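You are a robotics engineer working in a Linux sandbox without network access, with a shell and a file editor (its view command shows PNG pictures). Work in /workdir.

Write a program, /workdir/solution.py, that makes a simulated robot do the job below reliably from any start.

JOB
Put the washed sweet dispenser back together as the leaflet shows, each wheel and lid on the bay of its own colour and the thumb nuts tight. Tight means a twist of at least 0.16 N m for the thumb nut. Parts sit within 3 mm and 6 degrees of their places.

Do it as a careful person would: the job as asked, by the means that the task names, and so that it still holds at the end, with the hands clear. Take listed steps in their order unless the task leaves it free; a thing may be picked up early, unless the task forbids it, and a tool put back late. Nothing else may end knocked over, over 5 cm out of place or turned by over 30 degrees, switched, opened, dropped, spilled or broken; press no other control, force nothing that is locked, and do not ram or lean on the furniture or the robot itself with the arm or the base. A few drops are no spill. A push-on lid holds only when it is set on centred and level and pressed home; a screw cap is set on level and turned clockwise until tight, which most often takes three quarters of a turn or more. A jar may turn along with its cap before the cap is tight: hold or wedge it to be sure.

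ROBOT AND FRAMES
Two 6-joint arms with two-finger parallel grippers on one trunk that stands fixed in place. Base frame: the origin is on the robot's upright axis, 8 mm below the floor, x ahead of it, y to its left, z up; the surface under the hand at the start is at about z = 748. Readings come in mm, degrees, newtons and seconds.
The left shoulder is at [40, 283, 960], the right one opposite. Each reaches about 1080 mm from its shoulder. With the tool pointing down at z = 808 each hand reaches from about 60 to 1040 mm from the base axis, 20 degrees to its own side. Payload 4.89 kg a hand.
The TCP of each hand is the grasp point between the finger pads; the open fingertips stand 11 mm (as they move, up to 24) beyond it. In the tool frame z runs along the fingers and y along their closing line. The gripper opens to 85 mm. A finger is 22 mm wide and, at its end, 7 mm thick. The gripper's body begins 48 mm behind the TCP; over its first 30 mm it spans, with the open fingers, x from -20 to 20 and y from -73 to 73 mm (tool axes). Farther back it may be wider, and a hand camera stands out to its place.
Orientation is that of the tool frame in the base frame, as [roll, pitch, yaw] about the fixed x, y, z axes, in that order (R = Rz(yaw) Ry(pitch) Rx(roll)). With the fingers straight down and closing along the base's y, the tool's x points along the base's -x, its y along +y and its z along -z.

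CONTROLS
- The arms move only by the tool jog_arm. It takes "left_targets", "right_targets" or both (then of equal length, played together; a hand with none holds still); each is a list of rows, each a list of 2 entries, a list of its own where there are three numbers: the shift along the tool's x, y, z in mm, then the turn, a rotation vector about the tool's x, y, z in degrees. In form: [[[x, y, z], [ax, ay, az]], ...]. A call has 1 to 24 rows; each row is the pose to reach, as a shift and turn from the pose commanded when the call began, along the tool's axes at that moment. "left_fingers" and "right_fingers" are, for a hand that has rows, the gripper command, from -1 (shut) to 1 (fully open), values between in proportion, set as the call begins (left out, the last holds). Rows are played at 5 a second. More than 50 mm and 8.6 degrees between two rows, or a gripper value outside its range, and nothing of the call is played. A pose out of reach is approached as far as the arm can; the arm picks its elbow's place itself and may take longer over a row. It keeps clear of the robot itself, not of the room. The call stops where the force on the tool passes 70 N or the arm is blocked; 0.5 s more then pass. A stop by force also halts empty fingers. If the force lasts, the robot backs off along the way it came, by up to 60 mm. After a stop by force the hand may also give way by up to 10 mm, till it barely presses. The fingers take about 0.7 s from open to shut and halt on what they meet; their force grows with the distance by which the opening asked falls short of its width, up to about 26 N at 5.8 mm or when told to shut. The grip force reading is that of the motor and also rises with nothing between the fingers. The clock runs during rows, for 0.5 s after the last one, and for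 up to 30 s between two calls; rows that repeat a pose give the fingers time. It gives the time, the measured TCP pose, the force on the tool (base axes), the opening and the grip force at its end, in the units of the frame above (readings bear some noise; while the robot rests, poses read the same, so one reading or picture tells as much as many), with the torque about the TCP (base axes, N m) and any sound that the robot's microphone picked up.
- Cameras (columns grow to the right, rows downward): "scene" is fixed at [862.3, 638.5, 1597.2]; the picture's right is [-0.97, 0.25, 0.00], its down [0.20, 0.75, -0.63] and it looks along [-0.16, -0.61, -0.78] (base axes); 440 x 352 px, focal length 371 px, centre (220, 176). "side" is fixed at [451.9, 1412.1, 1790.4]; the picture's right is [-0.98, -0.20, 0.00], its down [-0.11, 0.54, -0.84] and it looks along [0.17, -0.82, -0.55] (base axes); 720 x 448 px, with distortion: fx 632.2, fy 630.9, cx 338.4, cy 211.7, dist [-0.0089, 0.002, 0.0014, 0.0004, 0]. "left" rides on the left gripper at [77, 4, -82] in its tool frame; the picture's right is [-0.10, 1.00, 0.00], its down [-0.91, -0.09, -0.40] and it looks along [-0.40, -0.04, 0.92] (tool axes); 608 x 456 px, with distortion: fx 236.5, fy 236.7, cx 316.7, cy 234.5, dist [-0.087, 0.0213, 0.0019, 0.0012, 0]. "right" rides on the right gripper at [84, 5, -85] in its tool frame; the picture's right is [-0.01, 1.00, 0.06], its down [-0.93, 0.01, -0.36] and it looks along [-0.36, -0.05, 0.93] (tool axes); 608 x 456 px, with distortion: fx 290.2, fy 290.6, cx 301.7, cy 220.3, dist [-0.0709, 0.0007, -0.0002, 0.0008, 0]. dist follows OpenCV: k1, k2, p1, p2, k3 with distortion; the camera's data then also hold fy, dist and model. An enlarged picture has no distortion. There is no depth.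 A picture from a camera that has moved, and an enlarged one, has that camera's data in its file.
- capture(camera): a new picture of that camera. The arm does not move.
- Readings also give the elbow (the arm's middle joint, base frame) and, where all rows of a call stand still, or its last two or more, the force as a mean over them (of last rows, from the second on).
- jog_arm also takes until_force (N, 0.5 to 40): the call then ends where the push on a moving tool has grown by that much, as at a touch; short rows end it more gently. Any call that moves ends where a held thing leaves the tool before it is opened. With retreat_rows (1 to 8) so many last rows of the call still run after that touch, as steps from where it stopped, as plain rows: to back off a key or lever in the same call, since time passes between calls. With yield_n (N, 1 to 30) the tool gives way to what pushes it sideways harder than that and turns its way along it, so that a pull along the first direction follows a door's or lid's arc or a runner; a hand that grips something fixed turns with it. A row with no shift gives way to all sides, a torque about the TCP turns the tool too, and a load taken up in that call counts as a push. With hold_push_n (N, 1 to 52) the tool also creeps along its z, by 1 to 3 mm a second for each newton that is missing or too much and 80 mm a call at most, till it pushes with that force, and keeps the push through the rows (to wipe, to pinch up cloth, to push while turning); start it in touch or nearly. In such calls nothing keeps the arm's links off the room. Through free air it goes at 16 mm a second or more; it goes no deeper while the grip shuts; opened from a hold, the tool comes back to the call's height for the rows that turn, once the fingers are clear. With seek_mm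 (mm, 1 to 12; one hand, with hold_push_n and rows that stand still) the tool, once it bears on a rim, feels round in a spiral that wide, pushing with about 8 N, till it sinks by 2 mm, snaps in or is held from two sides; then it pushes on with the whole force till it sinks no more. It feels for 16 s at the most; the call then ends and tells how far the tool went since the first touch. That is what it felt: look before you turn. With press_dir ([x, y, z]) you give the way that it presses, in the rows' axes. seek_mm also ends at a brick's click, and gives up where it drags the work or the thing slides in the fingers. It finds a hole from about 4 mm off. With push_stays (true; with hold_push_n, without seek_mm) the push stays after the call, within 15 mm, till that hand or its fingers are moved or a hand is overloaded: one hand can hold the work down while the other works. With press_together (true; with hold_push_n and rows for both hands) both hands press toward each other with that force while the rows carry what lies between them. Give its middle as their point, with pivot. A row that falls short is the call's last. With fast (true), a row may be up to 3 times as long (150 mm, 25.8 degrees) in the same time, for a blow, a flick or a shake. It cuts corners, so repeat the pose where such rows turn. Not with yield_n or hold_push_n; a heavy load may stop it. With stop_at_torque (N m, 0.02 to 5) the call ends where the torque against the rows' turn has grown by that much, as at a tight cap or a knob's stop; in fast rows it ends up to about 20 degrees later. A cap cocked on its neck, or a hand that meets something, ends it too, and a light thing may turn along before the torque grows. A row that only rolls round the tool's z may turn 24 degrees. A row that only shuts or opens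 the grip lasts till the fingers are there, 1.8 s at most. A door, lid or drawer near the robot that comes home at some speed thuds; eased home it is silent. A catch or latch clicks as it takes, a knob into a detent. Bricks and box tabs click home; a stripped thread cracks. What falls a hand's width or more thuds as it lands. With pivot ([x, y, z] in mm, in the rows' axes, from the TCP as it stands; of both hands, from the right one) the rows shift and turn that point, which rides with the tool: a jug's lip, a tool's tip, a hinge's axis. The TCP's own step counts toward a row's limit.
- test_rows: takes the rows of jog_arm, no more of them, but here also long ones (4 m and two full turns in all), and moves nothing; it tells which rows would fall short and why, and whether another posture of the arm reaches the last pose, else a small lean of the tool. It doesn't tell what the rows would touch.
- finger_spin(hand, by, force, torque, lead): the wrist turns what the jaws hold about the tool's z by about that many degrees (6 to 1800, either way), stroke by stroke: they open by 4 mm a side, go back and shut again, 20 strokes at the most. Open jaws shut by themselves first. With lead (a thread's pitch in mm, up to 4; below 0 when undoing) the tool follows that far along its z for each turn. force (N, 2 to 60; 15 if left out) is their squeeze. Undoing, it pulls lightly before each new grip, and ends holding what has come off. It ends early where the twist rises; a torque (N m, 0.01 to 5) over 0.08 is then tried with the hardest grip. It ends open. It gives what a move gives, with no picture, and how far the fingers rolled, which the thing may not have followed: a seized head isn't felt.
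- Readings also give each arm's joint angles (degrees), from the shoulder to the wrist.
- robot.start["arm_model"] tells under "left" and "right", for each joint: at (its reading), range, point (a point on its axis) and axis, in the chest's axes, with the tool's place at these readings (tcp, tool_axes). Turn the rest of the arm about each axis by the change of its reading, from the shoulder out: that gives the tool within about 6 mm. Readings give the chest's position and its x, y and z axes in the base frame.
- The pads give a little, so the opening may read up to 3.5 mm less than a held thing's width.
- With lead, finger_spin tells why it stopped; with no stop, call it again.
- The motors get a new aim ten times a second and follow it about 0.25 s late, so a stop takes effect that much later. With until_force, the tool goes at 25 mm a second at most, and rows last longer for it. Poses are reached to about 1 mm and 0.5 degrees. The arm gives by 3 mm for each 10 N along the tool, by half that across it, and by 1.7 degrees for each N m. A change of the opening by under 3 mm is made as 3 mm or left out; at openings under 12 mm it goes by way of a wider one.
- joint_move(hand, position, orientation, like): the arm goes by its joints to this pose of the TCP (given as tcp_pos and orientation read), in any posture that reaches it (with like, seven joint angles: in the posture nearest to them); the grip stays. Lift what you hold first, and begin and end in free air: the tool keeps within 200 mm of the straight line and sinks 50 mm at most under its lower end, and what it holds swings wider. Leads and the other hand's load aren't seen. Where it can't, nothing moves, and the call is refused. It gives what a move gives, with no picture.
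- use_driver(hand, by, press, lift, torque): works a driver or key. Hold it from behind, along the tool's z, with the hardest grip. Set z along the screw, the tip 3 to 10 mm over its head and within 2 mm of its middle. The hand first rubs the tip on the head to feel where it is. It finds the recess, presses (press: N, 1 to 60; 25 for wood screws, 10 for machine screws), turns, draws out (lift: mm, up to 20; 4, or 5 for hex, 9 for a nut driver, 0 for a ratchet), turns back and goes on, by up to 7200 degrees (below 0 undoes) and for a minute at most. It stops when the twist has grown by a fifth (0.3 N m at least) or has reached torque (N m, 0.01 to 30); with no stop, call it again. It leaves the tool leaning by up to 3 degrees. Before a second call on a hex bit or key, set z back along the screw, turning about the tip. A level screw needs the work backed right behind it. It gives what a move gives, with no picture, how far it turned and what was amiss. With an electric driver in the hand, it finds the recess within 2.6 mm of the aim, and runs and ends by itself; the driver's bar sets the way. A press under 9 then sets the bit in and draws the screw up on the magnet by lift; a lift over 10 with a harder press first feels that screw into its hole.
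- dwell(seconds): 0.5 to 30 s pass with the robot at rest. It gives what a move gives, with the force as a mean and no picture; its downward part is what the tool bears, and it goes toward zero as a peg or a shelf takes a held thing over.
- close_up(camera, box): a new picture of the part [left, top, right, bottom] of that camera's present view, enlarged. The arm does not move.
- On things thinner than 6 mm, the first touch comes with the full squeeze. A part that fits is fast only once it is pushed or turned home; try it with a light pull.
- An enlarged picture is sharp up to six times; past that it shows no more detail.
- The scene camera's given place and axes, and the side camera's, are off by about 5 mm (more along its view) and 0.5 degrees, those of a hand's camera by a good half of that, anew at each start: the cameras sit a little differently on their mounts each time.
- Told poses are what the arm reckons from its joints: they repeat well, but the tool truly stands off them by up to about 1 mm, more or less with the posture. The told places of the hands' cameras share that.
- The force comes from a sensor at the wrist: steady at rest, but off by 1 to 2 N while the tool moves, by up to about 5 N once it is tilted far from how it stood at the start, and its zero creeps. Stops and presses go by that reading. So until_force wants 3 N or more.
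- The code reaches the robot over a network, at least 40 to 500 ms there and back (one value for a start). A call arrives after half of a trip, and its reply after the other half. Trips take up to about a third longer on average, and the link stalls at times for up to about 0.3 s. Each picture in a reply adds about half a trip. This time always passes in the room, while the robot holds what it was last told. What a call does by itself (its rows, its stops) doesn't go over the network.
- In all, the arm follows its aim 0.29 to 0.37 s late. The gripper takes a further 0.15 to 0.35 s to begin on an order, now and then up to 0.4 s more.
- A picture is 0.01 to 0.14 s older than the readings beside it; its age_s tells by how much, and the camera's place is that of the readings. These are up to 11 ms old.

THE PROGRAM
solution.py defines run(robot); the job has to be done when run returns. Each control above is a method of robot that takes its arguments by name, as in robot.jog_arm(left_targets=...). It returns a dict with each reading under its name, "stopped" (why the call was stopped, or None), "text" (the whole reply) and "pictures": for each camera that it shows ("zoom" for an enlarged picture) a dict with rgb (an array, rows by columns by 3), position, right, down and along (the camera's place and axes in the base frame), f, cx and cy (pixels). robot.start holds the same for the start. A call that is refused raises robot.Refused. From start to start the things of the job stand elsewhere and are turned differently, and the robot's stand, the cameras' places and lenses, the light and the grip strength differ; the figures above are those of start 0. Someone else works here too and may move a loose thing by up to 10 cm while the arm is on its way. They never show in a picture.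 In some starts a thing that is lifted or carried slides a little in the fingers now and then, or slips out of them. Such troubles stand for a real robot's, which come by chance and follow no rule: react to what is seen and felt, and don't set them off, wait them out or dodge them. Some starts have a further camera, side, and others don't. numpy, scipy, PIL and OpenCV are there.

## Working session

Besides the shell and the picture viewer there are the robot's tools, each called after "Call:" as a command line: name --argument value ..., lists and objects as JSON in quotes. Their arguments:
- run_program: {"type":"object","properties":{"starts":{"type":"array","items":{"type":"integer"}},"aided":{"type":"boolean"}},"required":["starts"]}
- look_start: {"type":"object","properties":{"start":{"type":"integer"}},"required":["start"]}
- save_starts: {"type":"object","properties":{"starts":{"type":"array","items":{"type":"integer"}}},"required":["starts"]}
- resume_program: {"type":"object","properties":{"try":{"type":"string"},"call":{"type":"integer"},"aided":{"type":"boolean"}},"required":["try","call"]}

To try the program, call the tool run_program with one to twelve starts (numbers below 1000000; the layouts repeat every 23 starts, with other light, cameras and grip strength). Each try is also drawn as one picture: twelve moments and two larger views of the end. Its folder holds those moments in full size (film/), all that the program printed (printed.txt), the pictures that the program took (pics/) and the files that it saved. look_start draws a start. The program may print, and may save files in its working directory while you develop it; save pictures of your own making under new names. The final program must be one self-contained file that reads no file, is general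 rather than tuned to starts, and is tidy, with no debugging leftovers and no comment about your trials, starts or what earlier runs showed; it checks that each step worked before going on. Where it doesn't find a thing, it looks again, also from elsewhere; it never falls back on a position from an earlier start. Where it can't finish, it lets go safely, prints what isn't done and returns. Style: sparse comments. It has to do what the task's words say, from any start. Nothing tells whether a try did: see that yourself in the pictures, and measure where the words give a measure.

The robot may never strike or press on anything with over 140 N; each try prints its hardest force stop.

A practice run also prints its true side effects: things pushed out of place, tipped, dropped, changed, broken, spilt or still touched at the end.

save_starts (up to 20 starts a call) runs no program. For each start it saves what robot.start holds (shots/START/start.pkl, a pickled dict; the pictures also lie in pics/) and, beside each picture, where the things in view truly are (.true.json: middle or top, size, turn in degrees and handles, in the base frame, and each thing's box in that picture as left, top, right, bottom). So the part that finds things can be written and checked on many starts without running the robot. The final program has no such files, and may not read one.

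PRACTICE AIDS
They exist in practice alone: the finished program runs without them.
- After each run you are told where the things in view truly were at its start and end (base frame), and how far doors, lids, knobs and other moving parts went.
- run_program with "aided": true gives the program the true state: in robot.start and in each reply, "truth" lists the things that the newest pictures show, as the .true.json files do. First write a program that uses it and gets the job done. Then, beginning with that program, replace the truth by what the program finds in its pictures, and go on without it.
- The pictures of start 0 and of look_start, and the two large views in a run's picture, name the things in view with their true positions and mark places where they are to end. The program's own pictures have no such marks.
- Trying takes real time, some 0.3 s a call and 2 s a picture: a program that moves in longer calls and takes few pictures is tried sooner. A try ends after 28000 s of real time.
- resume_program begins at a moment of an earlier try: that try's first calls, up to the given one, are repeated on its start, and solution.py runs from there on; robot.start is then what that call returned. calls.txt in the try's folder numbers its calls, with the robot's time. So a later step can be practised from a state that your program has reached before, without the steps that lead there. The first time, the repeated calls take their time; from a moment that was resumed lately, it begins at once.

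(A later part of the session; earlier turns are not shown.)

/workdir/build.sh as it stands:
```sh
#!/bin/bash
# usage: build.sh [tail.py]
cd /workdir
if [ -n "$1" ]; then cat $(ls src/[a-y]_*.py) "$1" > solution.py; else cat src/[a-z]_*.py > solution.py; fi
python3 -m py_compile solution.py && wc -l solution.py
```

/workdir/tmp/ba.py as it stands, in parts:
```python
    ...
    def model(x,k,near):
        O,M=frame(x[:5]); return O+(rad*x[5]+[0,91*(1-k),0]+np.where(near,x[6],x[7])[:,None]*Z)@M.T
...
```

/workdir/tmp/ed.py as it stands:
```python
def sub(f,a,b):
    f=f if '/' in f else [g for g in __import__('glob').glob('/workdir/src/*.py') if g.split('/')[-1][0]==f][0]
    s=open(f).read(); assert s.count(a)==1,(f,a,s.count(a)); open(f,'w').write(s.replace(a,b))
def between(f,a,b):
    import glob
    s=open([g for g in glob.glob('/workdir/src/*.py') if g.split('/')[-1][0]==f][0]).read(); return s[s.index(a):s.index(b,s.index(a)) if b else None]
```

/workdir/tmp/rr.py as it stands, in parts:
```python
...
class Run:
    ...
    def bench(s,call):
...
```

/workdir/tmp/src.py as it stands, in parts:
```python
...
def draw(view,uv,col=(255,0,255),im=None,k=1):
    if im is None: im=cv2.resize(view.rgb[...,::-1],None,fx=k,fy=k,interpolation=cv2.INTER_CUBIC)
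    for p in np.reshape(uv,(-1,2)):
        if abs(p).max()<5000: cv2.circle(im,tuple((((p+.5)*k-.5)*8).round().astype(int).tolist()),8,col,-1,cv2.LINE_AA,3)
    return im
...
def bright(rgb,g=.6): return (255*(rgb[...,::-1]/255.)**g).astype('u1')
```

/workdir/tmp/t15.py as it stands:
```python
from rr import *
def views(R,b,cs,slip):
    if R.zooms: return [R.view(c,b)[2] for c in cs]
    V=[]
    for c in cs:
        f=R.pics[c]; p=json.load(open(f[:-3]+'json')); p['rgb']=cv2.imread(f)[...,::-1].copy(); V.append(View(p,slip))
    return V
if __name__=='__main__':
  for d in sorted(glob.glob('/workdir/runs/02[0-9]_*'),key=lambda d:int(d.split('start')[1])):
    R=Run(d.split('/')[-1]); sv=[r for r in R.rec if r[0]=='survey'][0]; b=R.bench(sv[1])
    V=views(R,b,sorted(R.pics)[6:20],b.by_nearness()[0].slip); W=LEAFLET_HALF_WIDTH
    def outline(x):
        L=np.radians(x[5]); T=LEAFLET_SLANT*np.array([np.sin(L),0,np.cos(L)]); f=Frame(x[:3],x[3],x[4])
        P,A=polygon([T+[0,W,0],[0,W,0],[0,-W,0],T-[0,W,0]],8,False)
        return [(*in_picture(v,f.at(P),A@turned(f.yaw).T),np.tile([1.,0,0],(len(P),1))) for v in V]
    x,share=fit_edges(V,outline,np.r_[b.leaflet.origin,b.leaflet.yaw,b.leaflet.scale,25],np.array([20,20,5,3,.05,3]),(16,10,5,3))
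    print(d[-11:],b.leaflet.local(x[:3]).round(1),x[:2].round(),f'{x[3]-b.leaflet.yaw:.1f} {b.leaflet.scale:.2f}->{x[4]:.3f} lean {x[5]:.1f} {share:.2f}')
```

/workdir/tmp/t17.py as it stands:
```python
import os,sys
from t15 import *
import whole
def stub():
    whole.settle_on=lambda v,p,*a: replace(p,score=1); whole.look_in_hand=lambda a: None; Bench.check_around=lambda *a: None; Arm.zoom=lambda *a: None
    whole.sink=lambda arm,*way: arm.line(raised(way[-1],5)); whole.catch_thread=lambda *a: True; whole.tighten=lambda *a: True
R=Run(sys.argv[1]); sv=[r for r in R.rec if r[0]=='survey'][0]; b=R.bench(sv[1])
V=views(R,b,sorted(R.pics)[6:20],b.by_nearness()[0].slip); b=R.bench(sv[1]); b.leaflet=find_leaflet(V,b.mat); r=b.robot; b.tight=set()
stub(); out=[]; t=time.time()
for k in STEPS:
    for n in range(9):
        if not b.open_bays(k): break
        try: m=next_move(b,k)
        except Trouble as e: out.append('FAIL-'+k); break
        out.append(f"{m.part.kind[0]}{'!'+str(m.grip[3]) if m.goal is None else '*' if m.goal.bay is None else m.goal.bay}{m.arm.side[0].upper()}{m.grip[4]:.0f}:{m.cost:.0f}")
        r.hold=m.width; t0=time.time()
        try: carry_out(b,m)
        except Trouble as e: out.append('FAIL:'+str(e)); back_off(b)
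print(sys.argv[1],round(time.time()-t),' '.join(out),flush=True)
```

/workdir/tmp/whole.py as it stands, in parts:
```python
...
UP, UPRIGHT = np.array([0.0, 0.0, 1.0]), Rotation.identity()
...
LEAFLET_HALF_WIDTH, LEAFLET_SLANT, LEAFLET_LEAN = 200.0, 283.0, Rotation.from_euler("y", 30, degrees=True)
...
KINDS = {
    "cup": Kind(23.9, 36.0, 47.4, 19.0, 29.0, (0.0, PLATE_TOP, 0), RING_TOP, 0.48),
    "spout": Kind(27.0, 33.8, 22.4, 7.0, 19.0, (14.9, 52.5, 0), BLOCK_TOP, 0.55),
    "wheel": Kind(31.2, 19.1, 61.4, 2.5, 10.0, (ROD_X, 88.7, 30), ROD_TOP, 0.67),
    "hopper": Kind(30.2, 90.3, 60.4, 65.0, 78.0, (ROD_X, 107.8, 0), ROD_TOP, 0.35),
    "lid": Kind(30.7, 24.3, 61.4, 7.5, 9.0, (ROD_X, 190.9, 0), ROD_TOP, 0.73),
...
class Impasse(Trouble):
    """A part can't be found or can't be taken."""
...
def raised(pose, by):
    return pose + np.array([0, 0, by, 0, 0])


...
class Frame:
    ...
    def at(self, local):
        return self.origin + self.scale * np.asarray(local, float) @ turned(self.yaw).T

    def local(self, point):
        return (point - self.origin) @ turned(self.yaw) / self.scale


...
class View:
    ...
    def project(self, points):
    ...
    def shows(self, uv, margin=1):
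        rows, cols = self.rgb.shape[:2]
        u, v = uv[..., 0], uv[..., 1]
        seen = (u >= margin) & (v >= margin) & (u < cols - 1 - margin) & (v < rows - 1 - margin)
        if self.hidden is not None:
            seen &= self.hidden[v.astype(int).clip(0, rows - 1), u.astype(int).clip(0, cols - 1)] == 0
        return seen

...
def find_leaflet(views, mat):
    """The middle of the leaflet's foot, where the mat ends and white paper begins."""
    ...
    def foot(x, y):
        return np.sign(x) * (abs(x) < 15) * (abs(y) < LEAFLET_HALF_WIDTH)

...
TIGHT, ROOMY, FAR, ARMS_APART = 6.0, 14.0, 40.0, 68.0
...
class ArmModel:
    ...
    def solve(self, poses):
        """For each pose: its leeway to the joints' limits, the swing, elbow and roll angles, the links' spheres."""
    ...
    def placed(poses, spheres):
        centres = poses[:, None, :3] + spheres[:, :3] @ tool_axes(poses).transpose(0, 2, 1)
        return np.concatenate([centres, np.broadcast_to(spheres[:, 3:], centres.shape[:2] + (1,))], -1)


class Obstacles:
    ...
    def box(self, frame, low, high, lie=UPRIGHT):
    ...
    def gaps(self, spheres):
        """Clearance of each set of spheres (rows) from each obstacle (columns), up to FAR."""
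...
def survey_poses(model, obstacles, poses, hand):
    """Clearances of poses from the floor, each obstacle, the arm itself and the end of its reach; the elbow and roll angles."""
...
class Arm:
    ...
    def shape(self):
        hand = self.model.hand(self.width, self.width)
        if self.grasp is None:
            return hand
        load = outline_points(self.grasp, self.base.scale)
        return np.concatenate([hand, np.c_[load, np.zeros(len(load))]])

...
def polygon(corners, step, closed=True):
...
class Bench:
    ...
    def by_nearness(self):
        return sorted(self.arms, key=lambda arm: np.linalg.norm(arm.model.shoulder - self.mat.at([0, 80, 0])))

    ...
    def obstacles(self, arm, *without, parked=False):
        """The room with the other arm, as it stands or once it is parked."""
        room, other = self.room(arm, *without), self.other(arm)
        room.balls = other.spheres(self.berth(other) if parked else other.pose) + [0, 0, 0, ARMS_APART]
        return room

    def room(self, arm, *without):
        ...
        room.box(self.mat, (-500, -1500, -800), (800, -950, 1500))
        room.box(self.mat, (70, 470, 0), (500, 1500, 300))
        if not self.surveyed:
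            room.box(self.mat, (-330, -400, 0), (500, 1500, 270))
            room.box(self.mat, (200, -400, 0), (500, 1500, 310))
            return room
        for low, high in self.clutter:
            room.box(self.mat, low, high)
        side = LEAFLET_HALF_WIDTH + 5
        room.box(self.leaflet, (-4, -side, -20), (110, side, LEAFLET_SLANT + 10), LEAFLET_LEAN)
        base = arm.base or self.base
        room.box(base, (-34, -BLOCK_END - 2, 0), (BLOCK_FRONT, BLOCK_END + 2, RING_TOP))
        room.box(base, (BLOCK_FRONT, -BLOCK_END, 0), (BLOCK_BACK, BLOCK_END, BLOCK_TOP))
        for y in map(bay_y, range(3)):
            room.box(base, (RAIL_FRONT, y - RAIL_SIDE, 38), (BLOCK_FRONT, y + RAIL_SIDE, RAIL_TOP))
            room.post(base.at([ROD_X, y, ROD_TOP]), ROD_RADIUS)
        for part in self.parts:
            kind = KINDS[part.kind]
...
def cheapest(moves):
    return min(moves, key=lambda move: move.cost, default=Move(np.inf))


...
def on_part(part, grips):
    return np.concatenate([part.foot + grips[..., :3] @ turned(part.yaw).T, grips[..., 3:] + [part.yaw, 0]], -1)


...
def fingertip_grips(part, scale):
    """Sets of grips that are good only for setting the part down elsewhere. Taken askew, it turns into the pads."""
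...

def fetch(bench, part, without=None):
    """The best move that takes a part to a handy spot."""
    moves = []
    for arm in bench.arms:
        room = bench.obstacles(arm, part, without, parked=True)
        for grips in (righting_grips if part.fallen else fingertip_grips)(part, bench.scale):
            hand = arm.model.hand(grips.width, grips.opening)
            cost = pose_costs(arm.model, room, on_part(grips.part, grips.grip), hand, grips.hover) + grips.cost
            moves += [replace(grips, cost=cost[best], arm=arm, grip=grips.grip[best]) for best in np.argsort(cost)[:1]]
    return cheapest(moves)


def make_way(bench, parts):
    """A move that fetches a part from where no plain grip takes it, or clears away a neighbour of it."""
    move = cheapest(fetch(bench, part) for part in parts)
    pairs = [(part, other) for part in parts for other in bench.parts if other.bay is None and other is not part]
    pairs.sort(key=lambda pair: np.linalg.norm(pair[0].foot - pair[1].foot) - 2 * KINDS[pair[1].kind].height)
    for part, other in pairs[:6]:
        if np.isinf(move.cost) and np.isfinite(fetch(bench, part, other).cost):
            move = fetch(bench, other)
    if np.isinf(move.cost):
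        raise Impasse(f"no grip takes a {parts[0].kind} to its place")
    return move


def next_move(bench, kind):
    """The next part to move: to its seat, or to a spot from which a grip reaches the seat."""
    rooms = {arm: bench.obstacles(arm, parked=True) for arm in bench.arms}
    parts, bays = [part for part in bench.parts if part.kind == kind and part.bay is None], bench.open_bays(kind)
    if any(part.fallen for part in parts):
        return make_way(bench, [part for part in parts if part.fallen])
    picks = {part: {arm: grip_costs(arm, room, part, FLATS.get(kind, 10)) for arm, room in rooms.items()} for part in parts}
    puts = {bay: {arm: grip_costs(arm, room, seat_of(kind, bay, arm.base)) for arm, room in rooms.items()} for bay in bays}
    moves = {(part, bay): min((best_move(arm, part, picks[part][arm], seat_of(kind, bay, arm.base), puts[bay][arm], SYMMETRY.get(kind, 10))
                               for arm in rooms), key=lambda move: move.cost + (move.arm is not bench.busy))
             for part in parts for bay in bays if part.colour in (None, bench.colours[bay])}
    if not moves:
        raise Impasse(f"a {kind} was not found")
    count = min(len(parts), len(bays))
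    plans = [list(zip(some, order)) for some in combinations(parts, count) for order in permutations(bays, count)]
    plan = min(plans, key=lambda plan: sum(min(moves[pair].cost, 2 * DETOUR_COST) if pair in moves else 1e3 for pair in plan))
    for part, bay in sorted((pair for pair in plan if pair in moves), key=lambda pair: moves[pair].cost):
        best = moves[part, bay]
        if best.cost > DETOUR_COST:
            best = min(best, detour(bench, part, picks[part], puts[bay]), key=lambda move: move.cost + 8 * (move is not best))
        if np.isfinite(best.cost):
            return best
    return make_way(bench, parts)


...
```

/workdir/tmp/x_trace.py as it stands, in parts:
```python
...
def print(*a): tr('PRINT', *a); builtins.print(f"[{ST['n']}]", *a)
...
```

```bash
cd /workdir/tmp && grep -n "MOVE cup" -A14 ../runs/020_start5/trace.txt | cut -c1-200 | tail -32; ls ../shots/5/pics ../runs/020_start5/film | head -40
```

```text
30-[102 265s]    jog_arm r [ 946.5 -111.5  888.3] F [-0.3 -0.1 -0.4] w 72.0 
31-[103 266s]    jog_arm r [ 947.7 -110.5  858.4] F [-0.2  0.4  0.3] w 72.0 
32-[105 269s]    jog_arm r [ 947.7 -110.4  858.4] F [-0.6  0.6 -0.1] w 72.0 
33-[106 269s]   seen hopper 0.67 [-0.2 -0.2  0. ] err [ 0.1 -0.5  0.1] tilt 0 dyaw 0.4
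--
41:[120 301s] MOVE cup None [1076.7 -173.7  734.5] -> None right grip [-14.5   6.8  42.7 155.  -45. ] cost 16
42-[121 307s]    jog_arm r [1014.  -181.7  896.2] F [-0.5  0.2  2.1] w 59.6 
43-[122 309s]    jog_arm r [1062.  -168.5  808.7] F [-0.7  0.   1.6] w 59.6 
44-[124 313s]    jog_arm r [1061.8 -167.5  806.6] F [-0.7  0.4  1.9] w 59.6 
45-[125 313s]   seen cup 0.75 [ 1.1 -0.7  0. ] err [ 0.8 -1.4  0.1] tilt 0 dyaw 4.7
46-[126 316s]    jog_arm r [1062.4 -169.5  777.3] F [-0.4 -0.1  2.1] w 59.6 
47-[127 318s]    jog_arm r [1062.4 -169.5  777.4] F [-0.1 -0.2  2. ] w 43.6 
48-[130 321s]   in hand cup 0.69 [ 0.5  0.  -2. ] [0. 2. 0.] err [-0.8 -0.3  0.9] tilt 0 dyaw 5.6
49-[133 329s]   in hand cup 0.65 [-0.6  0.   1. ] [-0.   0.1 -0. ] err [ 0.2 -0.2  1. ] tilt 2 dyaw 4.9
50-[137 339s]    jog_arm r [ 539.2 -305.3  776.4] F [ 0.2 -0.1  1.9] w 43.6 stopped in row 11 (right hand): the force on the tool changed by as much as was asked; the commanded pose now lies on the ro
51-[137 339s]   down cup [0.1 0.4 0.4]
52-[138 341s]    jog_arm r [ 539.3 -304.9  776.5] F [-0.4 -0.5  2.2] w 53.6 
53:[139 343s] MOVE cup None [ 553.  -314.2  734.5] -> (1, [701.0, -9.0, 743.0]) right grip [ -0.6   1.1  41.2 120.   -6. ] cost 1
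54-[140 347s]    jog_arm r [ 552.6 -312.9  875.9] F [-0.1  0.3  0.1] w 59.6 
55-[142 352s]    jog_arm r [ 552.3 -313.2  804.6] F [0.2 0.1 0.3] w 59.6 
56-[143 352s]   seen cup 0.72 [-0.4  1.9  0. ] err [-0.3 -0.4  0.1] tilt 0 dyaw 3.6
57-[144 355s]    jog_arm r [ 552.8 -311.2  775.9] F [ 0.  -0.1  0.5] w 59.6 
58-[145 358s]    jog_arm r [ 552.7 -311.2  776. ] F [-0.4 -0.2  0.7] w 42.4 
59-[149 366s]   in hand cup 0.64 [-0.7  0.   0.5] [ 0.  -0.5  0. ] err [ 0.6 -1.  -0.7] tilt 0 dyaw 4.8
60-[153 376s]    jog_arm r [700.5  -8.1 783.8] F [-0.2  0.   1.1] w 42.4 stopped in row 10 (right hand): the force on the tool changed by as much as was asked; the commanded pose now lies on the row's
61-[153 376s]   down cup [ 0.8 -0.2 -0.8]
62-[154 378s]    jog_arm r [700.5  -8.1 783.9] F [ 0.  -0.1  0.6] w 52.4 
63-[157 382s] MOVE spout None [587.2  84.7 734.5] -> (1, [707.0, -21.0, 783.0]) right grip [ -2.8   0.   32.8 180.  -12. ] cost 7
64-[158 386s]    jog_arm r [584.6  86.2 866.7] F [ 0.2 -0.4  1.1] w 36.4 
65-[160 391s]    jog_arm r [585.6  86.3 806.1] F [-0.2  0.2  1. ] w 36.4 
66-[161 391s]   seen spout 0.75 [-0.6  0.1  0. ] err [-4.4  2.8  0.1] tilt 0 dyaw 0.3
67-[162 395s]    jog_arm r [584.4  87.3 767.4] F [-0.1  0.   0.5] w 36.4 
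../runs/020_start5/film:
00_0s.png
01_59s.png
02_130s.png
03_226s.png
04_358s.png
05_562s.png
06_917s.png
07_1136s.png
08_1407s.png
09_1798s.png
10_2216s.png
11_2592s.png

../shots/5/pics:
000_left.json
000_left.png
000_left.true.json
000_right.json
000_right.png
000_right.true.json
000_scene.json
000_scene.png
000_scene.true.json
000_side.json
000_side.png
000_side.true.json
```

```bash
cd /workdir/tmp && cat > t18.py <<'EOF'
import os,sys
from t15 import *
R=Run('020_start5'); sv=[r for r in R.rec if r[0]=='survey'][0]; b=R.bench(sv[1])
V=views(R,b,sorted(R.pics)[6:20],b.by_nearness()[0].slip); b=R.bench(sv[1]); b.leaflet=find_leaflet(V,b.mat)
part=max((p for p in b.parts if p.kind=='cup'),key=lambda p:p.foot[0]); print(part.foot,b.leaflet.local(part.foot),b.mat.local(part.foot))
for arm in b.arms:
    room=b.obstacles(arm,part,parked=True)
    for g in fingertip_grips(part,b.scale):
        hand=arm.model.hand(g.width,g.opening); P=on_part(part,g.grip)
        G=np.minimum(survey_poses(arm.model,room,P,hand)[0],survey_poses(arm.model,room,raised(P,g.hover),hand)[0])
        for i in np.argsort(-G.min(1))[:6]:
            links=arm.model.solve(P[i:i+1])[4]; 
            print(arm.side,P[i].round(),[(int(j),round(G[i,j],1)) for j in np.argsort(G[i])[:4]],G.shape[1], 'links',room.gaps(links).min().round(1),'hand',room.gaps(arm.model.placed(P[i:i+1],hand)).min().round(1))
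        i=np.argmax(G.min(1)); S=np.concatenate([arm.model.solve(P[i:i+1])[4][0],arm.model.placed(P[i:i+1],hand)[0]]); g=room.gaps(S[:,None])[:,32]
        for k in np.argsort(g)[:4]: print('   ',k,g[k].round(1),LEAFLET_LEAN.inv().apply(b.leaflet.local(S[k,:3])).round(),S[k,3])
EOF
python3 t18.py
```

```text
[1077.02 -173.93  734.51] [  6.82 270.54  -5.24] [210.24 234.01   0.  ]
right [1060. -169.  777.  345.   36.] [(41, np.float64(-0.1)), (58, np.float64(0.1)), (31, np.float64(1.4)), (0, np.float64(23.7))] 59 links 6.2 hand -0.1
right [1063. -170.  779.  345.   39.] [(41, np.float64(-1.3)), (31, np.float64(1.5)), (58, np.float64(9.9)), (0, np.float64(26.2))] 59 links 4.2 hand -1.3
right [1066. -171.  781.  345.   42.] [(41, np.float64(-2.3)), (31, np.float64(1.9)), (58, np.float64(17.7)), (0, np.float64(29.1))] 59 links 2.1 hand -2.3
right [1067. -171.  782.  345.   39.] [(58, np.float64(-2.5)), (41, np.float64(2.8)), (31, np.float64(3.0)), (0, np.float64(29.3))] 59 links 3.9 hand 2.8
right [1061. -171.  778.  350.   33.] [(58, np.float64(-3.0)), (31, np.float64(-1.4)), (41, np.float64(9.3)), (0, np.float64(24.3))] 59 links -1.4 hand -0.4
right [1060. -171.  777.  350.   36.] [(31, np.float64(-3.3)), (41, np.float64(6.2)), (0, np.float64(23.7)), (58, np.float64(24.1))] 59 links -3.3 hand -2.0
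    0 40.0 [-302. -537.   52.] 62.0
    1 40.0 [-293. -492.   55.] 62.0
    2 40.0 [-283. -448.   59.] 62.0
    3 40.0 [-274. -404.   62.] 62.0
left [1098. -174.  770.    0.  -54.] [(0, np.float64(-99.0)), (1, np.float64(-99.0)), (2, np.float64(-99.0)), (3, np.float64(-99.0))] 59 links -55.0 hand -8.2
left [1095. -174.  775.    0.  -54.] [(0, np.float64(-99.0)), (1, np.float64(-99.0)), (2, np.float64(-99.0)), (3, np.float64(-99.0))] 59 links -55.0 hand -5.7
left [1092. -174.  779.    0.  -54.] [(0, np.float64(-99.0)), (1, np.float64(-99.0)), (2, np.float64(-99.0)), (3, np.float64(-99.0))] 59 links -55.0 hand -3.1
left [1098. -174.  772.    0.  -51.] [(0, np.float64(-99.0)), (1, np.float64(-99.0)), (2, np.float64(-99.0)), (3, np.float64(-99.0))] 59 links -55.0 hand -0.5
left [1095. -174.  775.    0.  -51.] [(0, np.float64(-99.0)), (1, np.float64(-99.0)), (2, np.float64(-99.0)), (3, np.float64(-99.0))] 59 links -55.0 hand 2.2
left [1091. -174.  779.    0.  -51.] [(0, np.float64(-99.0)), (1, np.float64(-99.0)), (2, np.float64(-99.0)), (3, np.float64(-99.0))] 59 links -55.0 hand 4.9
    0 40.0 [-689. -385. -162.] 62.0
    1 40.0 [-663. -352. -145.] 62.0
    2 40.0 [-637. -318. -129.] 62.0
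    3 40.0 [-611. -285. -113.] 62.0
```

```bash
cd /workdir/tmp && cat > t18.py <<'EOF'
import os,sys
from t15 import *
R=Run('020_start5'); sv=[r for r in R.rec if r[0]=='survey'][0]; b=R.bench(sv[1])
V=views(R,b,sorted(R.pics)[6:20],b.by_nearness()[0].slip); b=R.bench(sv[1]); b.leaflet=find_leaflet(V,b.mat)
part=max((p for p in b.parts if p.kind=='cup'),key=lambda p:p.foot[0]); print(part.foot,b.leaflet.local(part.foot),b.mat.local(part.foot))
for arm in b.arms[:1]:
    room=b.obstacles(arm,*b.parts,parked=True)
    for g in fingertip_grips(part,b.scale):
        hand=arm.model.hand(g.width,g.opening); P=on_part(part,g.grip)
        G=np.minimum(survey_poses(arm.model,room,P,hand)[0],survey_poses(arm.model,room,raised(P,g.hover),hand)[0])
        for i in np.argsort(-G.min(1))[:10]:
            links=arm.model.solve(P[i:i+1])[4]; 
            print(arm.side,P[i].round(),[(int(j),float(round(G[i,j],1))) for j in np.argsort(G[i])[:4]],G.shape[1], 'links',room.gaps(links).min().round(1),'hand',room.gaps(arm.model.placed(P[i:i+1],hand)).min().round(1))
            for h in (0,32):
                S=np.concatenate([arm.model.solve(raised(P[i:i+1],h))[4][0],arm.model.placed(raised(P[i:i+1],h),hand)[0]]); gg=room.gaps(S[:,None])[:,31]
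                for k in np.argsort(gg)[:1]: print('   ',h,k,gg[k].round(1),LEAFLET_LEAN.inv().apply(b.leaflet.local(S[k,:3])).round(),S[k,3])
im=[]
for v in V:
    top, side = LEAFLET_LEAN.apply([LEAFLET_SLANT * UP, [0, LEAFLET_HALF_WIDTH, 0]])
    pts=b.leaflet.at(polygon([top + side, side, -side, top - side], 8, True)[0]); uv=v.project(pts)
    if v.shows(uv).sum()>30: i=bright(v.rgb,.7).copy(); draw(v,uv,(255,0,255),i); im.append(cv2.resize(i,(640,480)))
print(len(im)); im=(im*4)[:4]
cv2.imwrite('/workdir/a.png',np.vstack([np.hstack(im[:2]),np.hstack(im[2:])])[...,::-1])
EOF
python3 t18.py
```

```text
[1077.02 -173.93  734.51] [  6.82 270.54  -5.24] [210.24 234.01   0.  ]
right [1065. -170.  781.  340.   45.] [(41, 3.4), (31, 3.8), (0, 28.9), (33, 39.7)] 42 links 10.4 hand 3.8
    0 102 3.8 [-12. 214.  54.] 9.0
    32 102 17.1 [-26. 214.  80.] 9.0
right [1065. -170.  781.  160.  -45.] [(41, 3.4), (31, 3.8), (0, 28.9), (33, 39.7)] 42 links 10.4 hand 3.8
    0 150 3.8 [-12. 214.  54.] 9.0
    32 150 17.1 [-26. 214.  80.] 9.0
right [1064. -169.  780.  160.  -48.] [(31, 2.8), (41, 14.6), (33, 25.5), (0, 27.1)] 42 links 8.2 hand 2.8
    0 150 2.8 [-12. 213.  52.] 9.0
    32 150 16.7 [-26. 213.  78.] 9.0
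right [1064. -169.  780.  340.   48.] [(31, 2.8), (41, 14.6), (33, 25.5), (0, 28.7)] 42 links 8.2 hand 2.8
    0 102 2.8 [-12. 213.  52.] 9.0
    32 102 16.7 [-26. 213.  78.] 9.0
right [1062. -168.  777.  340.   45.] [(31, 2.1), (41, 13.2), (0, 25.4), (33, 35.4)] 42 links 10.5 hand 2.1
    0 102 2.1 [-12. 212.  51.] 9.0
    32 102 16.5 [-26. 212.  76.] 9.0
right [1062. -168.  777.  160.  -45.] [(31, 2.1), (41, 13.2), (0, 25.4), (33, 35.4)] 42 links 10.5 hand 2.1
    0 150 2.1 [-12. 212.  51.] 9.0
    32 150 16.5 [-26. 212.  76.] 9.0
right [1066. -171.  781.  345.   42.] [(31, 1.9), (41, 17.7), (0, 29.1), (5, 40.0)] 42 links 2.1 hand 1.9
    0 103 1.9 [-12. 211.  64.] 9.0
    32 102 14.2 [-22. 217.  84.] 9.0
right [1066. -171.  781.  165.  -42.] [(31, 1.9), (41, 17.7), (0, 29.1), (5, 40.0)] 42 links 2.1 hand 1.9
    0 151 1.9 [-12. 211.  64.] 9.0
    32 150 14.2 [-22. 217.  84.] 9.0
right [1063. -169.  779.  340.   51.] [(31, 1.9), (33, 11.9), (41, 21.8), (0, 28.5)] 42 links 5.5 hand 1.9
    0 102 1.9 [-12. 212.  50.] 9.0
    32 102 16.2 [-26. 212.  75.] 9.0
right [1063. -169.  779.  160.  -51.] [(31, 1.9), (33, 11.9), (0, 19.6), (41, 21.8)] 42 links 5.5 hand 1.9
    0 150 1.9 [-12. 212.  50.] 9.0
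    32 150 16.2 [-26. 212.  75.] 9.0
6
```

View /workdir/a.png

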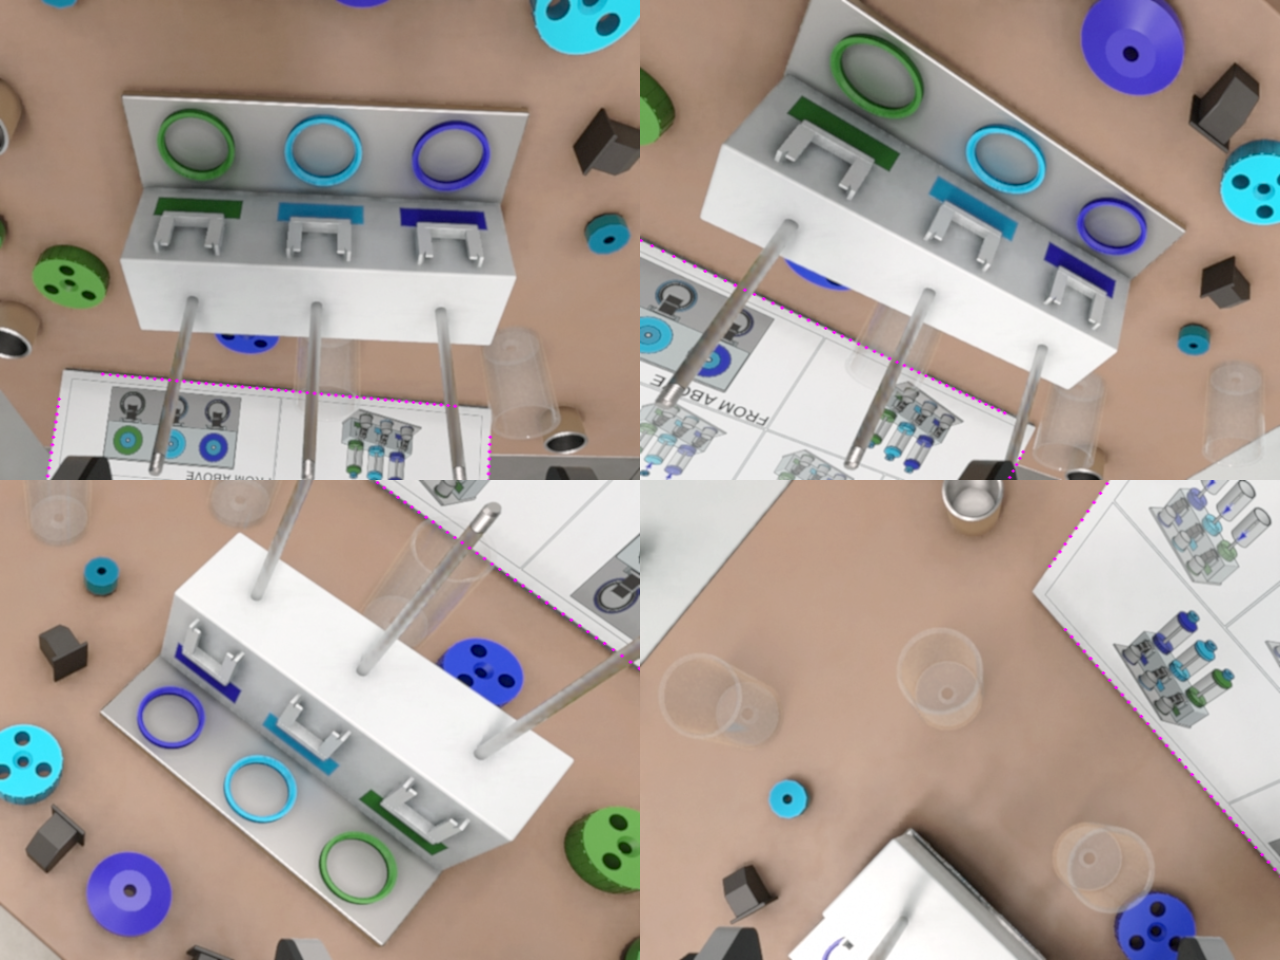

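```bash
cd /workdir/tmp && cat > e10.py <<'EOF'
from ed import *
sub('g',"""        side = LEAFLET_HALF_WIDTH + 5
        room.box(self.leaflet, (-4, -side, -20),""","""        side = LEAFLET_HALF_WIDTH + 2
        room.box(self.leaflet, (-2, -side, -20),""")
sub('h',"def fetch(bench, part, without=None):","def fetch(bench, part, least, without=None):")
sub('h',"hand, grips.hover) + grips.cost","hand, grips.hover, least) + grips.cost")
sub('h',between('h',"    move = cheapest(fetch(bench, part) for part in parts)","def next_move"),'''    pairs = [(part, other) for part in parts for other in bench.parts if other.bay is None and other is not part]
    pairs.sort(key=lambda pair: np.linalg.norm(pair[0].foot - pair[1].foot) - 2 * KINDS[pair[1].kind].height)
    for least in (TIGHT, TIGHT / 2):
        move = cheapest(fetch(bench, part, least) for part in parts)
        for part, other in pairs[:6]:
            if np.isinf(move.cost) and np.isfinite(fetch(bench, part, least, other).cost):
                move = fetch(bench, other, least)
        if np.isfinite(move.cost):
            return move
    raise Impasse(f"no grip takes a {parts[0].kind} to its place")


''')
EOF
python3 e10.py; for r in 020_start5 024_start5; do python3 t17.py $r & done; wait; cd .. && ./build.sh tmp/x_trace.py
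```

```text
020_start5 42 c2R-6:1 c0R-6:1 h!200.0R-12:0 c!160.0R-48:18 c1R-6:1 s1R-12:7 s0R-12:9 s*L-12:9 s2L-12:8 w2R30:8 w1R30:9 w0R30:13 h2R0:1 h1R0:1 h0L36:3 l0L-6:3 l2L-6:3 l1L-6:3 n0R0:6 n2L0:6 n*L-12:11 n1L0:6
024_start5 43 c1R-6:1 c2R-6:1 h!200.0R-12:0 c!160.0R-45:15 c0R-6:1 s2R-12:7 s0R-12:9 s*L-12:9 s1R-12:10 w2R30:8 w1R30:9 w0R30:13 h2R0:1 h1R0:1 h0L30:4 l1L-12:2 l2L-12:2 l0L6:3 n0R0:5 n2L0:7 n*L-18:10 n1R0:5
1986 solution.py
```

Call:
run_program --starts '[120,121,123,124,127,130]'

```text
start 120: the program ran to its end; ended at 1570 s after 512 calls; force stops 0; side effects: none; picture: runs/025_start120/film.png
truly, at the start (base frame, mm): catch cup middle [546.0, -302.0, 751.0], turned 110.0 degrees; spout middle [711.0, 144.0, 750.0], turned -152.0 degrees; portion wheel middle [729.0, -200.0, 743.0], turned -140.0 degrees; hopper middle [951.0, -109.0, 776.0], turned 64.0 degrees; hopper lid middle [660.0, 106.0, 745.0], turned 53.0 degrees; catch cup middle [1077.0, -173.0, 751.0], turned 149.0 degrees; spout middle [857.0, 88.0, 750.0], turned 101.0 degrees; portion wheel middle [775.0, 144.0, 743.0], turned -136.0 degrees; hopper middle [795.0, -171.0, 776.0], turned 51.0 degrees; hopper lid middle [432.0, -99.0, 745.0], turned -8.0 degrees; catch cup middle [500.0, -87.0, 751.0], turned 26.0 degrees; spout middle [591.0, 82.0, 750.0], turned -131.0 degrees; portion wheel middle [580.0, -217.0, 743.0], turned -13.0 degrees; hopper middle [988.0, 44.0, 776.0], turned 100.0 degrees; hopper lid middle [497.0, -201.0, 745.0], turned 115.0 degrees; thumb nut middle [913.0, 33.0, 742.0], turned -163.0 degrees
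truly, at the end (base frame, mm): catch cup middle [627.0, -47.0, 759.0], turned 115.0 degrees; spout middle [709.0, -24.0, 798.0], turned -153.0 degrees; portion wheel middle [806.0, -34.0, 825.0], turned 87.0 degrees; hopper middle [658.0, -109.0, 875.0], turned 71.0 degrees; hopper lid middle [807.0, -34.0, 921.0], turned 50.0 degrees; catch cup middle [774.0, 29.0, 759.0], turned 124.0 degrees; spout middle [634.0, -62.0, 798.0], turned -153.0 degrees; portion wheel middle [732.0, -72.0, 825.0], turned -153.0 degrees; hopper middle [732.0, -71.0, 875.0], turned 101.0 degrees; hopper lid middle [732.0, -71.0, 921.0], turned -12.0 degrees; catch cup middle [700.0, -9.0, 759.0], turned -2.0 degrees; spout middle [782.0, 13.0, 798.0], turned -153.0 degrees; portion wheel middle [658.0, -109.0, 825.0], turned -33.0 degrees; hopper middle [807.0, -34.0, 875.0], turned 63.0 degrees; hopper lid middle [659.0, -109.0, 921.0], turned 112.0 degrees; thumb nut middle [806.0, -33.0, 941.0], turned -178.0 degrees
[85] Setback: a hopper has been moved.
[124] Setback: a part has left the fingers.
[295] Setback: a part has left the fingers.
[512] The dispenser is assembled.
rods [[806.0, -34.0], [733.0, -71.0], [659.0, -108.0]] yaw -153 z [758, 797, 823, 874, 920, 939]

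start 121: the program ran to its end; ended at 1344 s after 371 calls; force stops 0; side effects: none; picture: runs/025_start121/film.png
truly, at the start (base frame, mm): catch cup middle [886.0, -238.0, 753.0], turned 79.0 degrees; spout middle [652.0, 46.0, 752.0], turned -94.0 degrees; portion wheel middle [736.0, 17.0, 745.0], turned -173.0 degrees; hopper middle [991.0, -156.0, 779.0], turned -29.0 degrees; hopper lid middle [744.0, -498.0, 748.0], turned -20.0 degrees; catch cup middle [667.0, -450.0, 753.0], turned 162.0 degrees; spout middle [655.0, -173.0, 752.0], turned -107.0 degrees; portion wheel middle [790.0, 145.0, 745.0], turned -35.0 degrees; hopper middle [869.0, -447.0, 779.0], turned 158.0 degrees; hopper lid middle [964.0, -38.0, 748.0], turned 173.0 degrees; catch cup middle [575.0, -274.0, 753.0], turned 61.0 degrees; spout middle [602.0, -163.0, 752.0], turned -95.0 degrees; portion wheel middle [553.0, -399.0, 745.0], turned -6.0 degrees; hopper middle [907.0, 92.0, 779.0], turned -130.0 degrees; hopper lid middle [673.0, -65.0, 748.0], turned 127.0 degrees; thumb nut middle [814.0, -399.0, 744.0], turned 26.0 degrees
truly, at the end (base frame, mm): catch cup middle [757.0, -99.0, 761.0], turned -68.0 degrees; spout middle [732.0, -269.0, 802.0], turned -104.0 degrees; portion wheel middle [828.0, -117.0, 830.0], turned -104.0 degrees; hopper middle [785.0, -283.0, 882.0], turned -32.0 degrees; hopper lid middle [828.0, -117.0, 929.0], turned -24.0 degrees; catch cup middle [736.0, -181.0, 761.0], turned 166.0 degrees; spout middle [775.0, -103.0, 802.0], turned -104.0 degrees; portion wheel middle [807.0, -200.0, 830.0], turned -105.0 degrees; hopper middle [807.0, -200.0, 882.0], turned 160.0 degrees; hopper lid middle [807.0, -200.0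, 929.0], turned 160.0 degrees; catch cup middle [715.0, -265.0, 761.0], turned 56.0 degrees; spout middle [754.0, -186.0, 802.0], turned -104.0 degrees; portion wheel middle [786.0, -283.0, 830.0], turned 15.0 degrees; hopper middle [828.0, -117.0, 882.0], turned -134.0 degrees; hopper lid middle [786.0, -284.0, 929.0], turned 122.0 degrees; thumb nut middle [785.0, -283.0, 950.0], turned -150.0 degrees
[371] The dispenser is assembled.
rods [[829.0, -116.0], [807.0, -199.0], [786.0, -283.0]] yaw -104 z [762, 803, 830, 882, 930, 950]

start 123: the program ran to its end; ended at 1611 s after 490 calls; force stops 0; side effects: none; picture: runs/025_start123/film.png
truly, at the start (base frame, mm): catch cup middle [635.0, -180.0, 753.0], turned 172.0 degrees; spout middle [690.0, -70.0, 752.0], turned 148.0 degrees; portion wheel middle [777.0, 119.0, 746.0], turned 163.0 degrees; hopper middle [977.0, -28.0, 778.0], turned -152.0 degrees; hopper lid middle [880.0, -228.0, 748.0], turned 102.0 degrees; catch cup middle [643.0, 2.0, 753.0], turned 73.0 degrees; spout middle [884.0, -361.0, 752.0], turned -95.0 degrees; portion wheel middle [601.0, -357.0, 746.0], turned -134.0 degrees; hopper middle [901.0, -152.0, 778.0], turned 144.0 degrees; hopper lid middle [579.0, -262.0, 748.0], turned 153.0 degrees; catch cup middle [695.0, -341.0, 753.0], turned -104.0 degrees; spout middle [895.0, 146.0, 752.0], turned 160.0 degrees; portion wheel middle [659.0, 75.0, 746.0], turned -36.0 degrees; hopper middle [954.0, 92.0, 778.0], turned -143.0 degrees; hopper lid middle [982.0, 158.0, 748.0], turned 157.0 degrees; thumb nut middle [678.0, 232.0, 745.0], turned -122.0 degrees
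truly, at the end (base frame, mm): catch cup middle [794.0, 2.0, 761.0], turned 170.0 degrees; spout middle [780.0, -81.0, 800.0], turned -112.0 degrees; portion wheel middle [859.0, -25.0, 827.0], turned -112.0 degrees; hopper middle [859.0, -25.0, 876.0], turned -153.0 degrees; hopper lid middle [859.0, -25.0, 921.0], turned 59.0 degrees; catch cup middle [733.0, -150.0, 761.0], turned 81.0 degrees; spout middle [749.0, -157.0, 800.0], turned -112.0 degrees; portion wheel middle [828.0, -100.0, 827.0], turned -111.0 degrees; hopper middle [796.0, -177.0, 876.0], turned 142.0 degrees; hopper lid middle [828.0, -101.0, 921.0], turned 151.0 degrees; catch cup middle [763.0, -74.0, 761.0], turned -105.0 degrees; spout middle [810.0, -5.0, 800.0], turned -112.0 degrees; portion wheel middle [797.0, -176.0, 827.0], turned -111.0 degrees; hopper middle [828.0, -101.0, 876.0], turned -145.0 degrees; hopper lid middle [797.0, -177.0, 921.0], turned 156.0 degrees; thumb nut middle [858.0, -25.0, 941.0], turned 160.0 degrees
[78] Setback: the cup is not where it was.
[490] The dispenser is assembled.
rods [[858.0, -24.0], [827.0, -100.0], [796.0, -176.0]] yaw -112 z [761, 800, 826, 876, 921, 940]

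start 124: the program ran to its end; ended at 1914 s after 511 calls; force stops 0; side effects: none; picture: runs/025_start124/film.png
truly, at the start (base frame, mm): catch cup middle [863.0, -190.0, 760.0], turned 9.0 degrees; spout middle [633.0, -119.0, 759.0], turned 61.0 degrees; portion wheel middle [944.0, 110.0, 752.0], turned -44.0 degrees; hopper middle [633.0, 278.0, 787.0], turned 99.0 degrees; hopper lid middle [933.0, 239.0, 754.0], turned -112.0 degrees; catch cup middle [722.0, -99.0, 760.0], turned -162.0 degrees; spout middle [635.0, 132.0, 759.0], turned -58.0 degrees; portion wheel middle [800.0, 497.0, 752.0], turned 8.0 degrees; hopper middle [979.0, -49.0, 787.0], turned -180.0 degrees; hopper lid middle [901.0, 361.0, 754.0], turned -165.0 degrees; catch cup middle [614.0, 196.0, 760.0], turned -12.0 degrees; spout middle [637.0, 63.0, 759.0], turned -84.0 degrees; portion wheel middle [807.0, -53.0, 752.0], turned -143.0 degrees; hopper middle [622.0, 407.0, 787.0], turned -5.0 degrees; hopper lid middle [979.0, -165.0, 754.0], turned 174.0 degrees; thumb nut middle [779.0, 429.0, 751.0], turned -133.0 degrees
truly, at the end (base frame, mm): catch cup middle [759.0, 124.0, 769.0], turned 8.0 degrees; spout middle [789.0, 38.0, 810.0], turned -83.0 degrees; portion wheel middle [823.0, 220.0, 839.0], turned 36.0 degrees; hopper middle [823.0, 220.0, 893.0], turned 93.0 degrees; hopper lid middle [822.0, 220.0, 942.0], turned -116.0 degrees; catch cup middle [771.0, 36.0, 769.0], turned -165.0 degrees; spout middle [778.0, 126.0, 810.0], turned -83.0 degrees; portion wheel middle [834.0, 133.0, 839.0], turned 39.0 degrees; hopper middle [844.0, 45.0, 893.0], turned -173.0 degrees; hopper lid middle [834.0, 132.0, 942.0], turned -168.0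 degrees; catch cup middle [749.0, 211.0, 769.0], turned -55.0 degrees; spout middle [767.0, 213.0, 810.0], turned -83.0 degrees; portion wheel middle [844.0, 45.0, 839.0], turned 157.0 degrees; hopper middle [833.0, 132.0, 893.0], turned -21.0 degrees; hopper lid middle [844.0, 46.0, 942.0], turned 171.0 degrees; thumb nut middle [823.0, 220.0, 962.0], turned -110.0 degrees
[122] Setback: the spout is not where it was.
[299] Setback: a part has left the fingers.
[511] The dispenser is assembled.
rods [[823.0, 220.0], [834.0, 132.0], [845.0, 44.0]] yaw -83 z [769, 810, 839, 892, 941, 962]

start 127: the program ran to its end; ended at 1481 s after 406 calls; force stops 0; side effects: none; picture: runs/025_start127/film.png
truly, at the start (base frame, mm): catch cup middle [664.0, -18.0, 750.0], turned 82.0 degrees; spout middle [603.0, 254.0, 749.0], turned -146.0 degrees; portion wheel middle [817.0, 74.0, 741.0], turned 139.0 degrees; hopper middle [743.0, 365.0, 776.0], turned 25.0 degrees; hopper lid middle [417.0, -62.0, 744.0], turned 70.0 degrees; catch cup middle [727.0, 436.0, 750.0], turned 112.0 degrees; spout middle [585.0, 308.0, 749.0], turned -143.0 degrees; portion wheel middle [864.0, 284.0, 741.0], turned 63.0 degrees; hopper middle [435.0, 80.0, 776.0], turned 92.0 degrees; hopper lid middle [539.0, -54.0, 744.0], turned 151.0 degrees; catch cup middle [496.0, 219.0, 750.0], turned 98.0 degrees; spout middle [558.0, -158.0, 749.0], turned 133.0 degrees; portion wheel middle [660.0, 305.0, 741.0], turned -166.0 degrees; hopper middle [960.0, 174.0, 776.0], turned 37.0 degrees; hopper lid middle [458.0, -136.0, 744.0], turned 41.0 degrees; thumb nut middle [827.0, 380.0, 740.0], turned -82.0 degrees
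truly, at the end (base frame, mm): catch cup middle [537.0, 113.0, 758.0], turned -174.0 degrees; spout middle [692.0, 203.0, 800.0], turned -144.0 degrees; portion wheel middle [725.0, 157.0, 829.0], turned 96.0 degrees; hopper middle [653.0, 105.0, 883.0], turned 15.0 degrees; hopper lid middle [725.0, 158.0, 932.0], turned 66.0 degrees; catch cup middle [609.0, 166.0, 758.0], turned 107.0 degrees; spout middle [548.0, 99.0, 800.0], turned -144.0 degrees; portion wheel middle [653.0, 106.0, 829.0], turned -145.0 degrees; hopper middle [725.0, 158.0, 883.0], turned 91.0 degrees; hopper lid middle [653.0, 105.0, 932.0], turned 147.0 degrees; catch cup middle [681.0, 219.0, 758.0], turned 99.0 degrees; spout middle [620.0, 151.0, 800.0], turned -144.0 degrees; portion wheel middle [581.0, 54.0, 829.0], turned -144.0 degrees; hopper middle [581.0, 54.0, 883.0], turned 40.0 degrees; hopper lid middle [581.0, 53.0, 932.0], turned 37.0 degrees; thumb nut middle [653.0, 105.0, 953.0], turned 44.0 degrees
[158] Setback: the wheel is not where it was.
[406] The dispenser is assembled.
rods [[725.0, 158.0], [653.0, 106.0], [581.0, 54.0]] yaw -144 z [758, 800, 828, 882, 931, 952]

start 130: the program ran to its end; ended at 1301 s after 369 calls; force stops 0; side effects: none; picture: runs/025_start130/film.png
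truly, at the start (base frame, mm): catch cup middle [583.0, -97.0, 753.0], turned 57.0 degrees; spout middle [681.0, 254.0, 752.0], turned -144.0 degrees; portion wheel middle [450.0, 70.0, 745.0], turned -82.0 degrees; hopper middle [792.0, 257.0, 778.0], turned 83.0 degrees; hopper lid middle [690.0, 345.0, 748.0], turned -82.0 degrees; catch cup middle [610.0, 277.0, 753.0], turned 94.0 degrees; spout middle [858.0, 342.0, 752.0], turned -34.0 degrees; portion wheel middle [787.0, 390.0, 745.0], turned -170.0 degrees; hopper middle [763.0, -2.0, 778.0], turned 78.0 degrees; hopper lid middle [887.0, 69.0, 748.0], turned -106.0 degrees; catch cup middle [394.0, 29.0, 753.0], turned 64.0 degrees; spout middle [531.0, 223.0, 752.0], turned -146.0 degrees; portion wheel middle [1037.0, 127.0, 745.0], turned -70.0 degrees; hopper middle [851.0, 148.0, 778.0], turned -30.0 degrees; hopper lid middle [425.0, -63.0, 748.0], turned 81.0 degrees; thumb nut middle [653.0, -82.0, 744.0], turned -92.0 degrees
truly, at the end (base frame, mm): catch cup middle [726.0, 171.0, 761.0], turned 60.0 degrees; spout middle [580.0, 91.0, 800.0], turned -158.0 degrees; portion wheel middle [754.0, 105.0, 827.0], turned -37.0 degrees; hopper middle [754.0, 105.0, 877.0], turned 85.0 degrees; hopper lid middle [754.0, 105.0, 923.0], turned -80.0 degrees; catch cup middle [650.0, 139.0, 761.0], turned 90.0 degrees; spout middle [657.0, 123.0, 800.0], turned -158.0 degrees; portion wheel middle [676.0, 74.0, 827.0], turned -157.0 degrees; hopper middle [600.0, 42.0, 877.0], turned 81.0 degrees; hopper lid middle [677.0, 73.0, 923.0], turned -103.0 degrees; catch cup middle [572.0, 108.0, 761.0], turned 96.0 degrees; spout middle [733.0, 154.0, 800.0], turned -158.0 degrees; portion wheel middle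 [599.0, 42.0, 827.0], turned 82.0 degrees; hopper middle [676.0, 73.0, 877.0], turned -27.0 degrees; hopper lid middle [600.0, 42.0, 923.0], turned 84.0 degrees; thumb nut middle [677.0, 74.0, 943.0], turned -52.0 degrees
[369] The dispenser is assembled.
rods [[753.0, 106.0], [676.0, 74.0], [600.0, 42.0]] yaw -158 z [761, 800, 827, 877, 923, 942]
```

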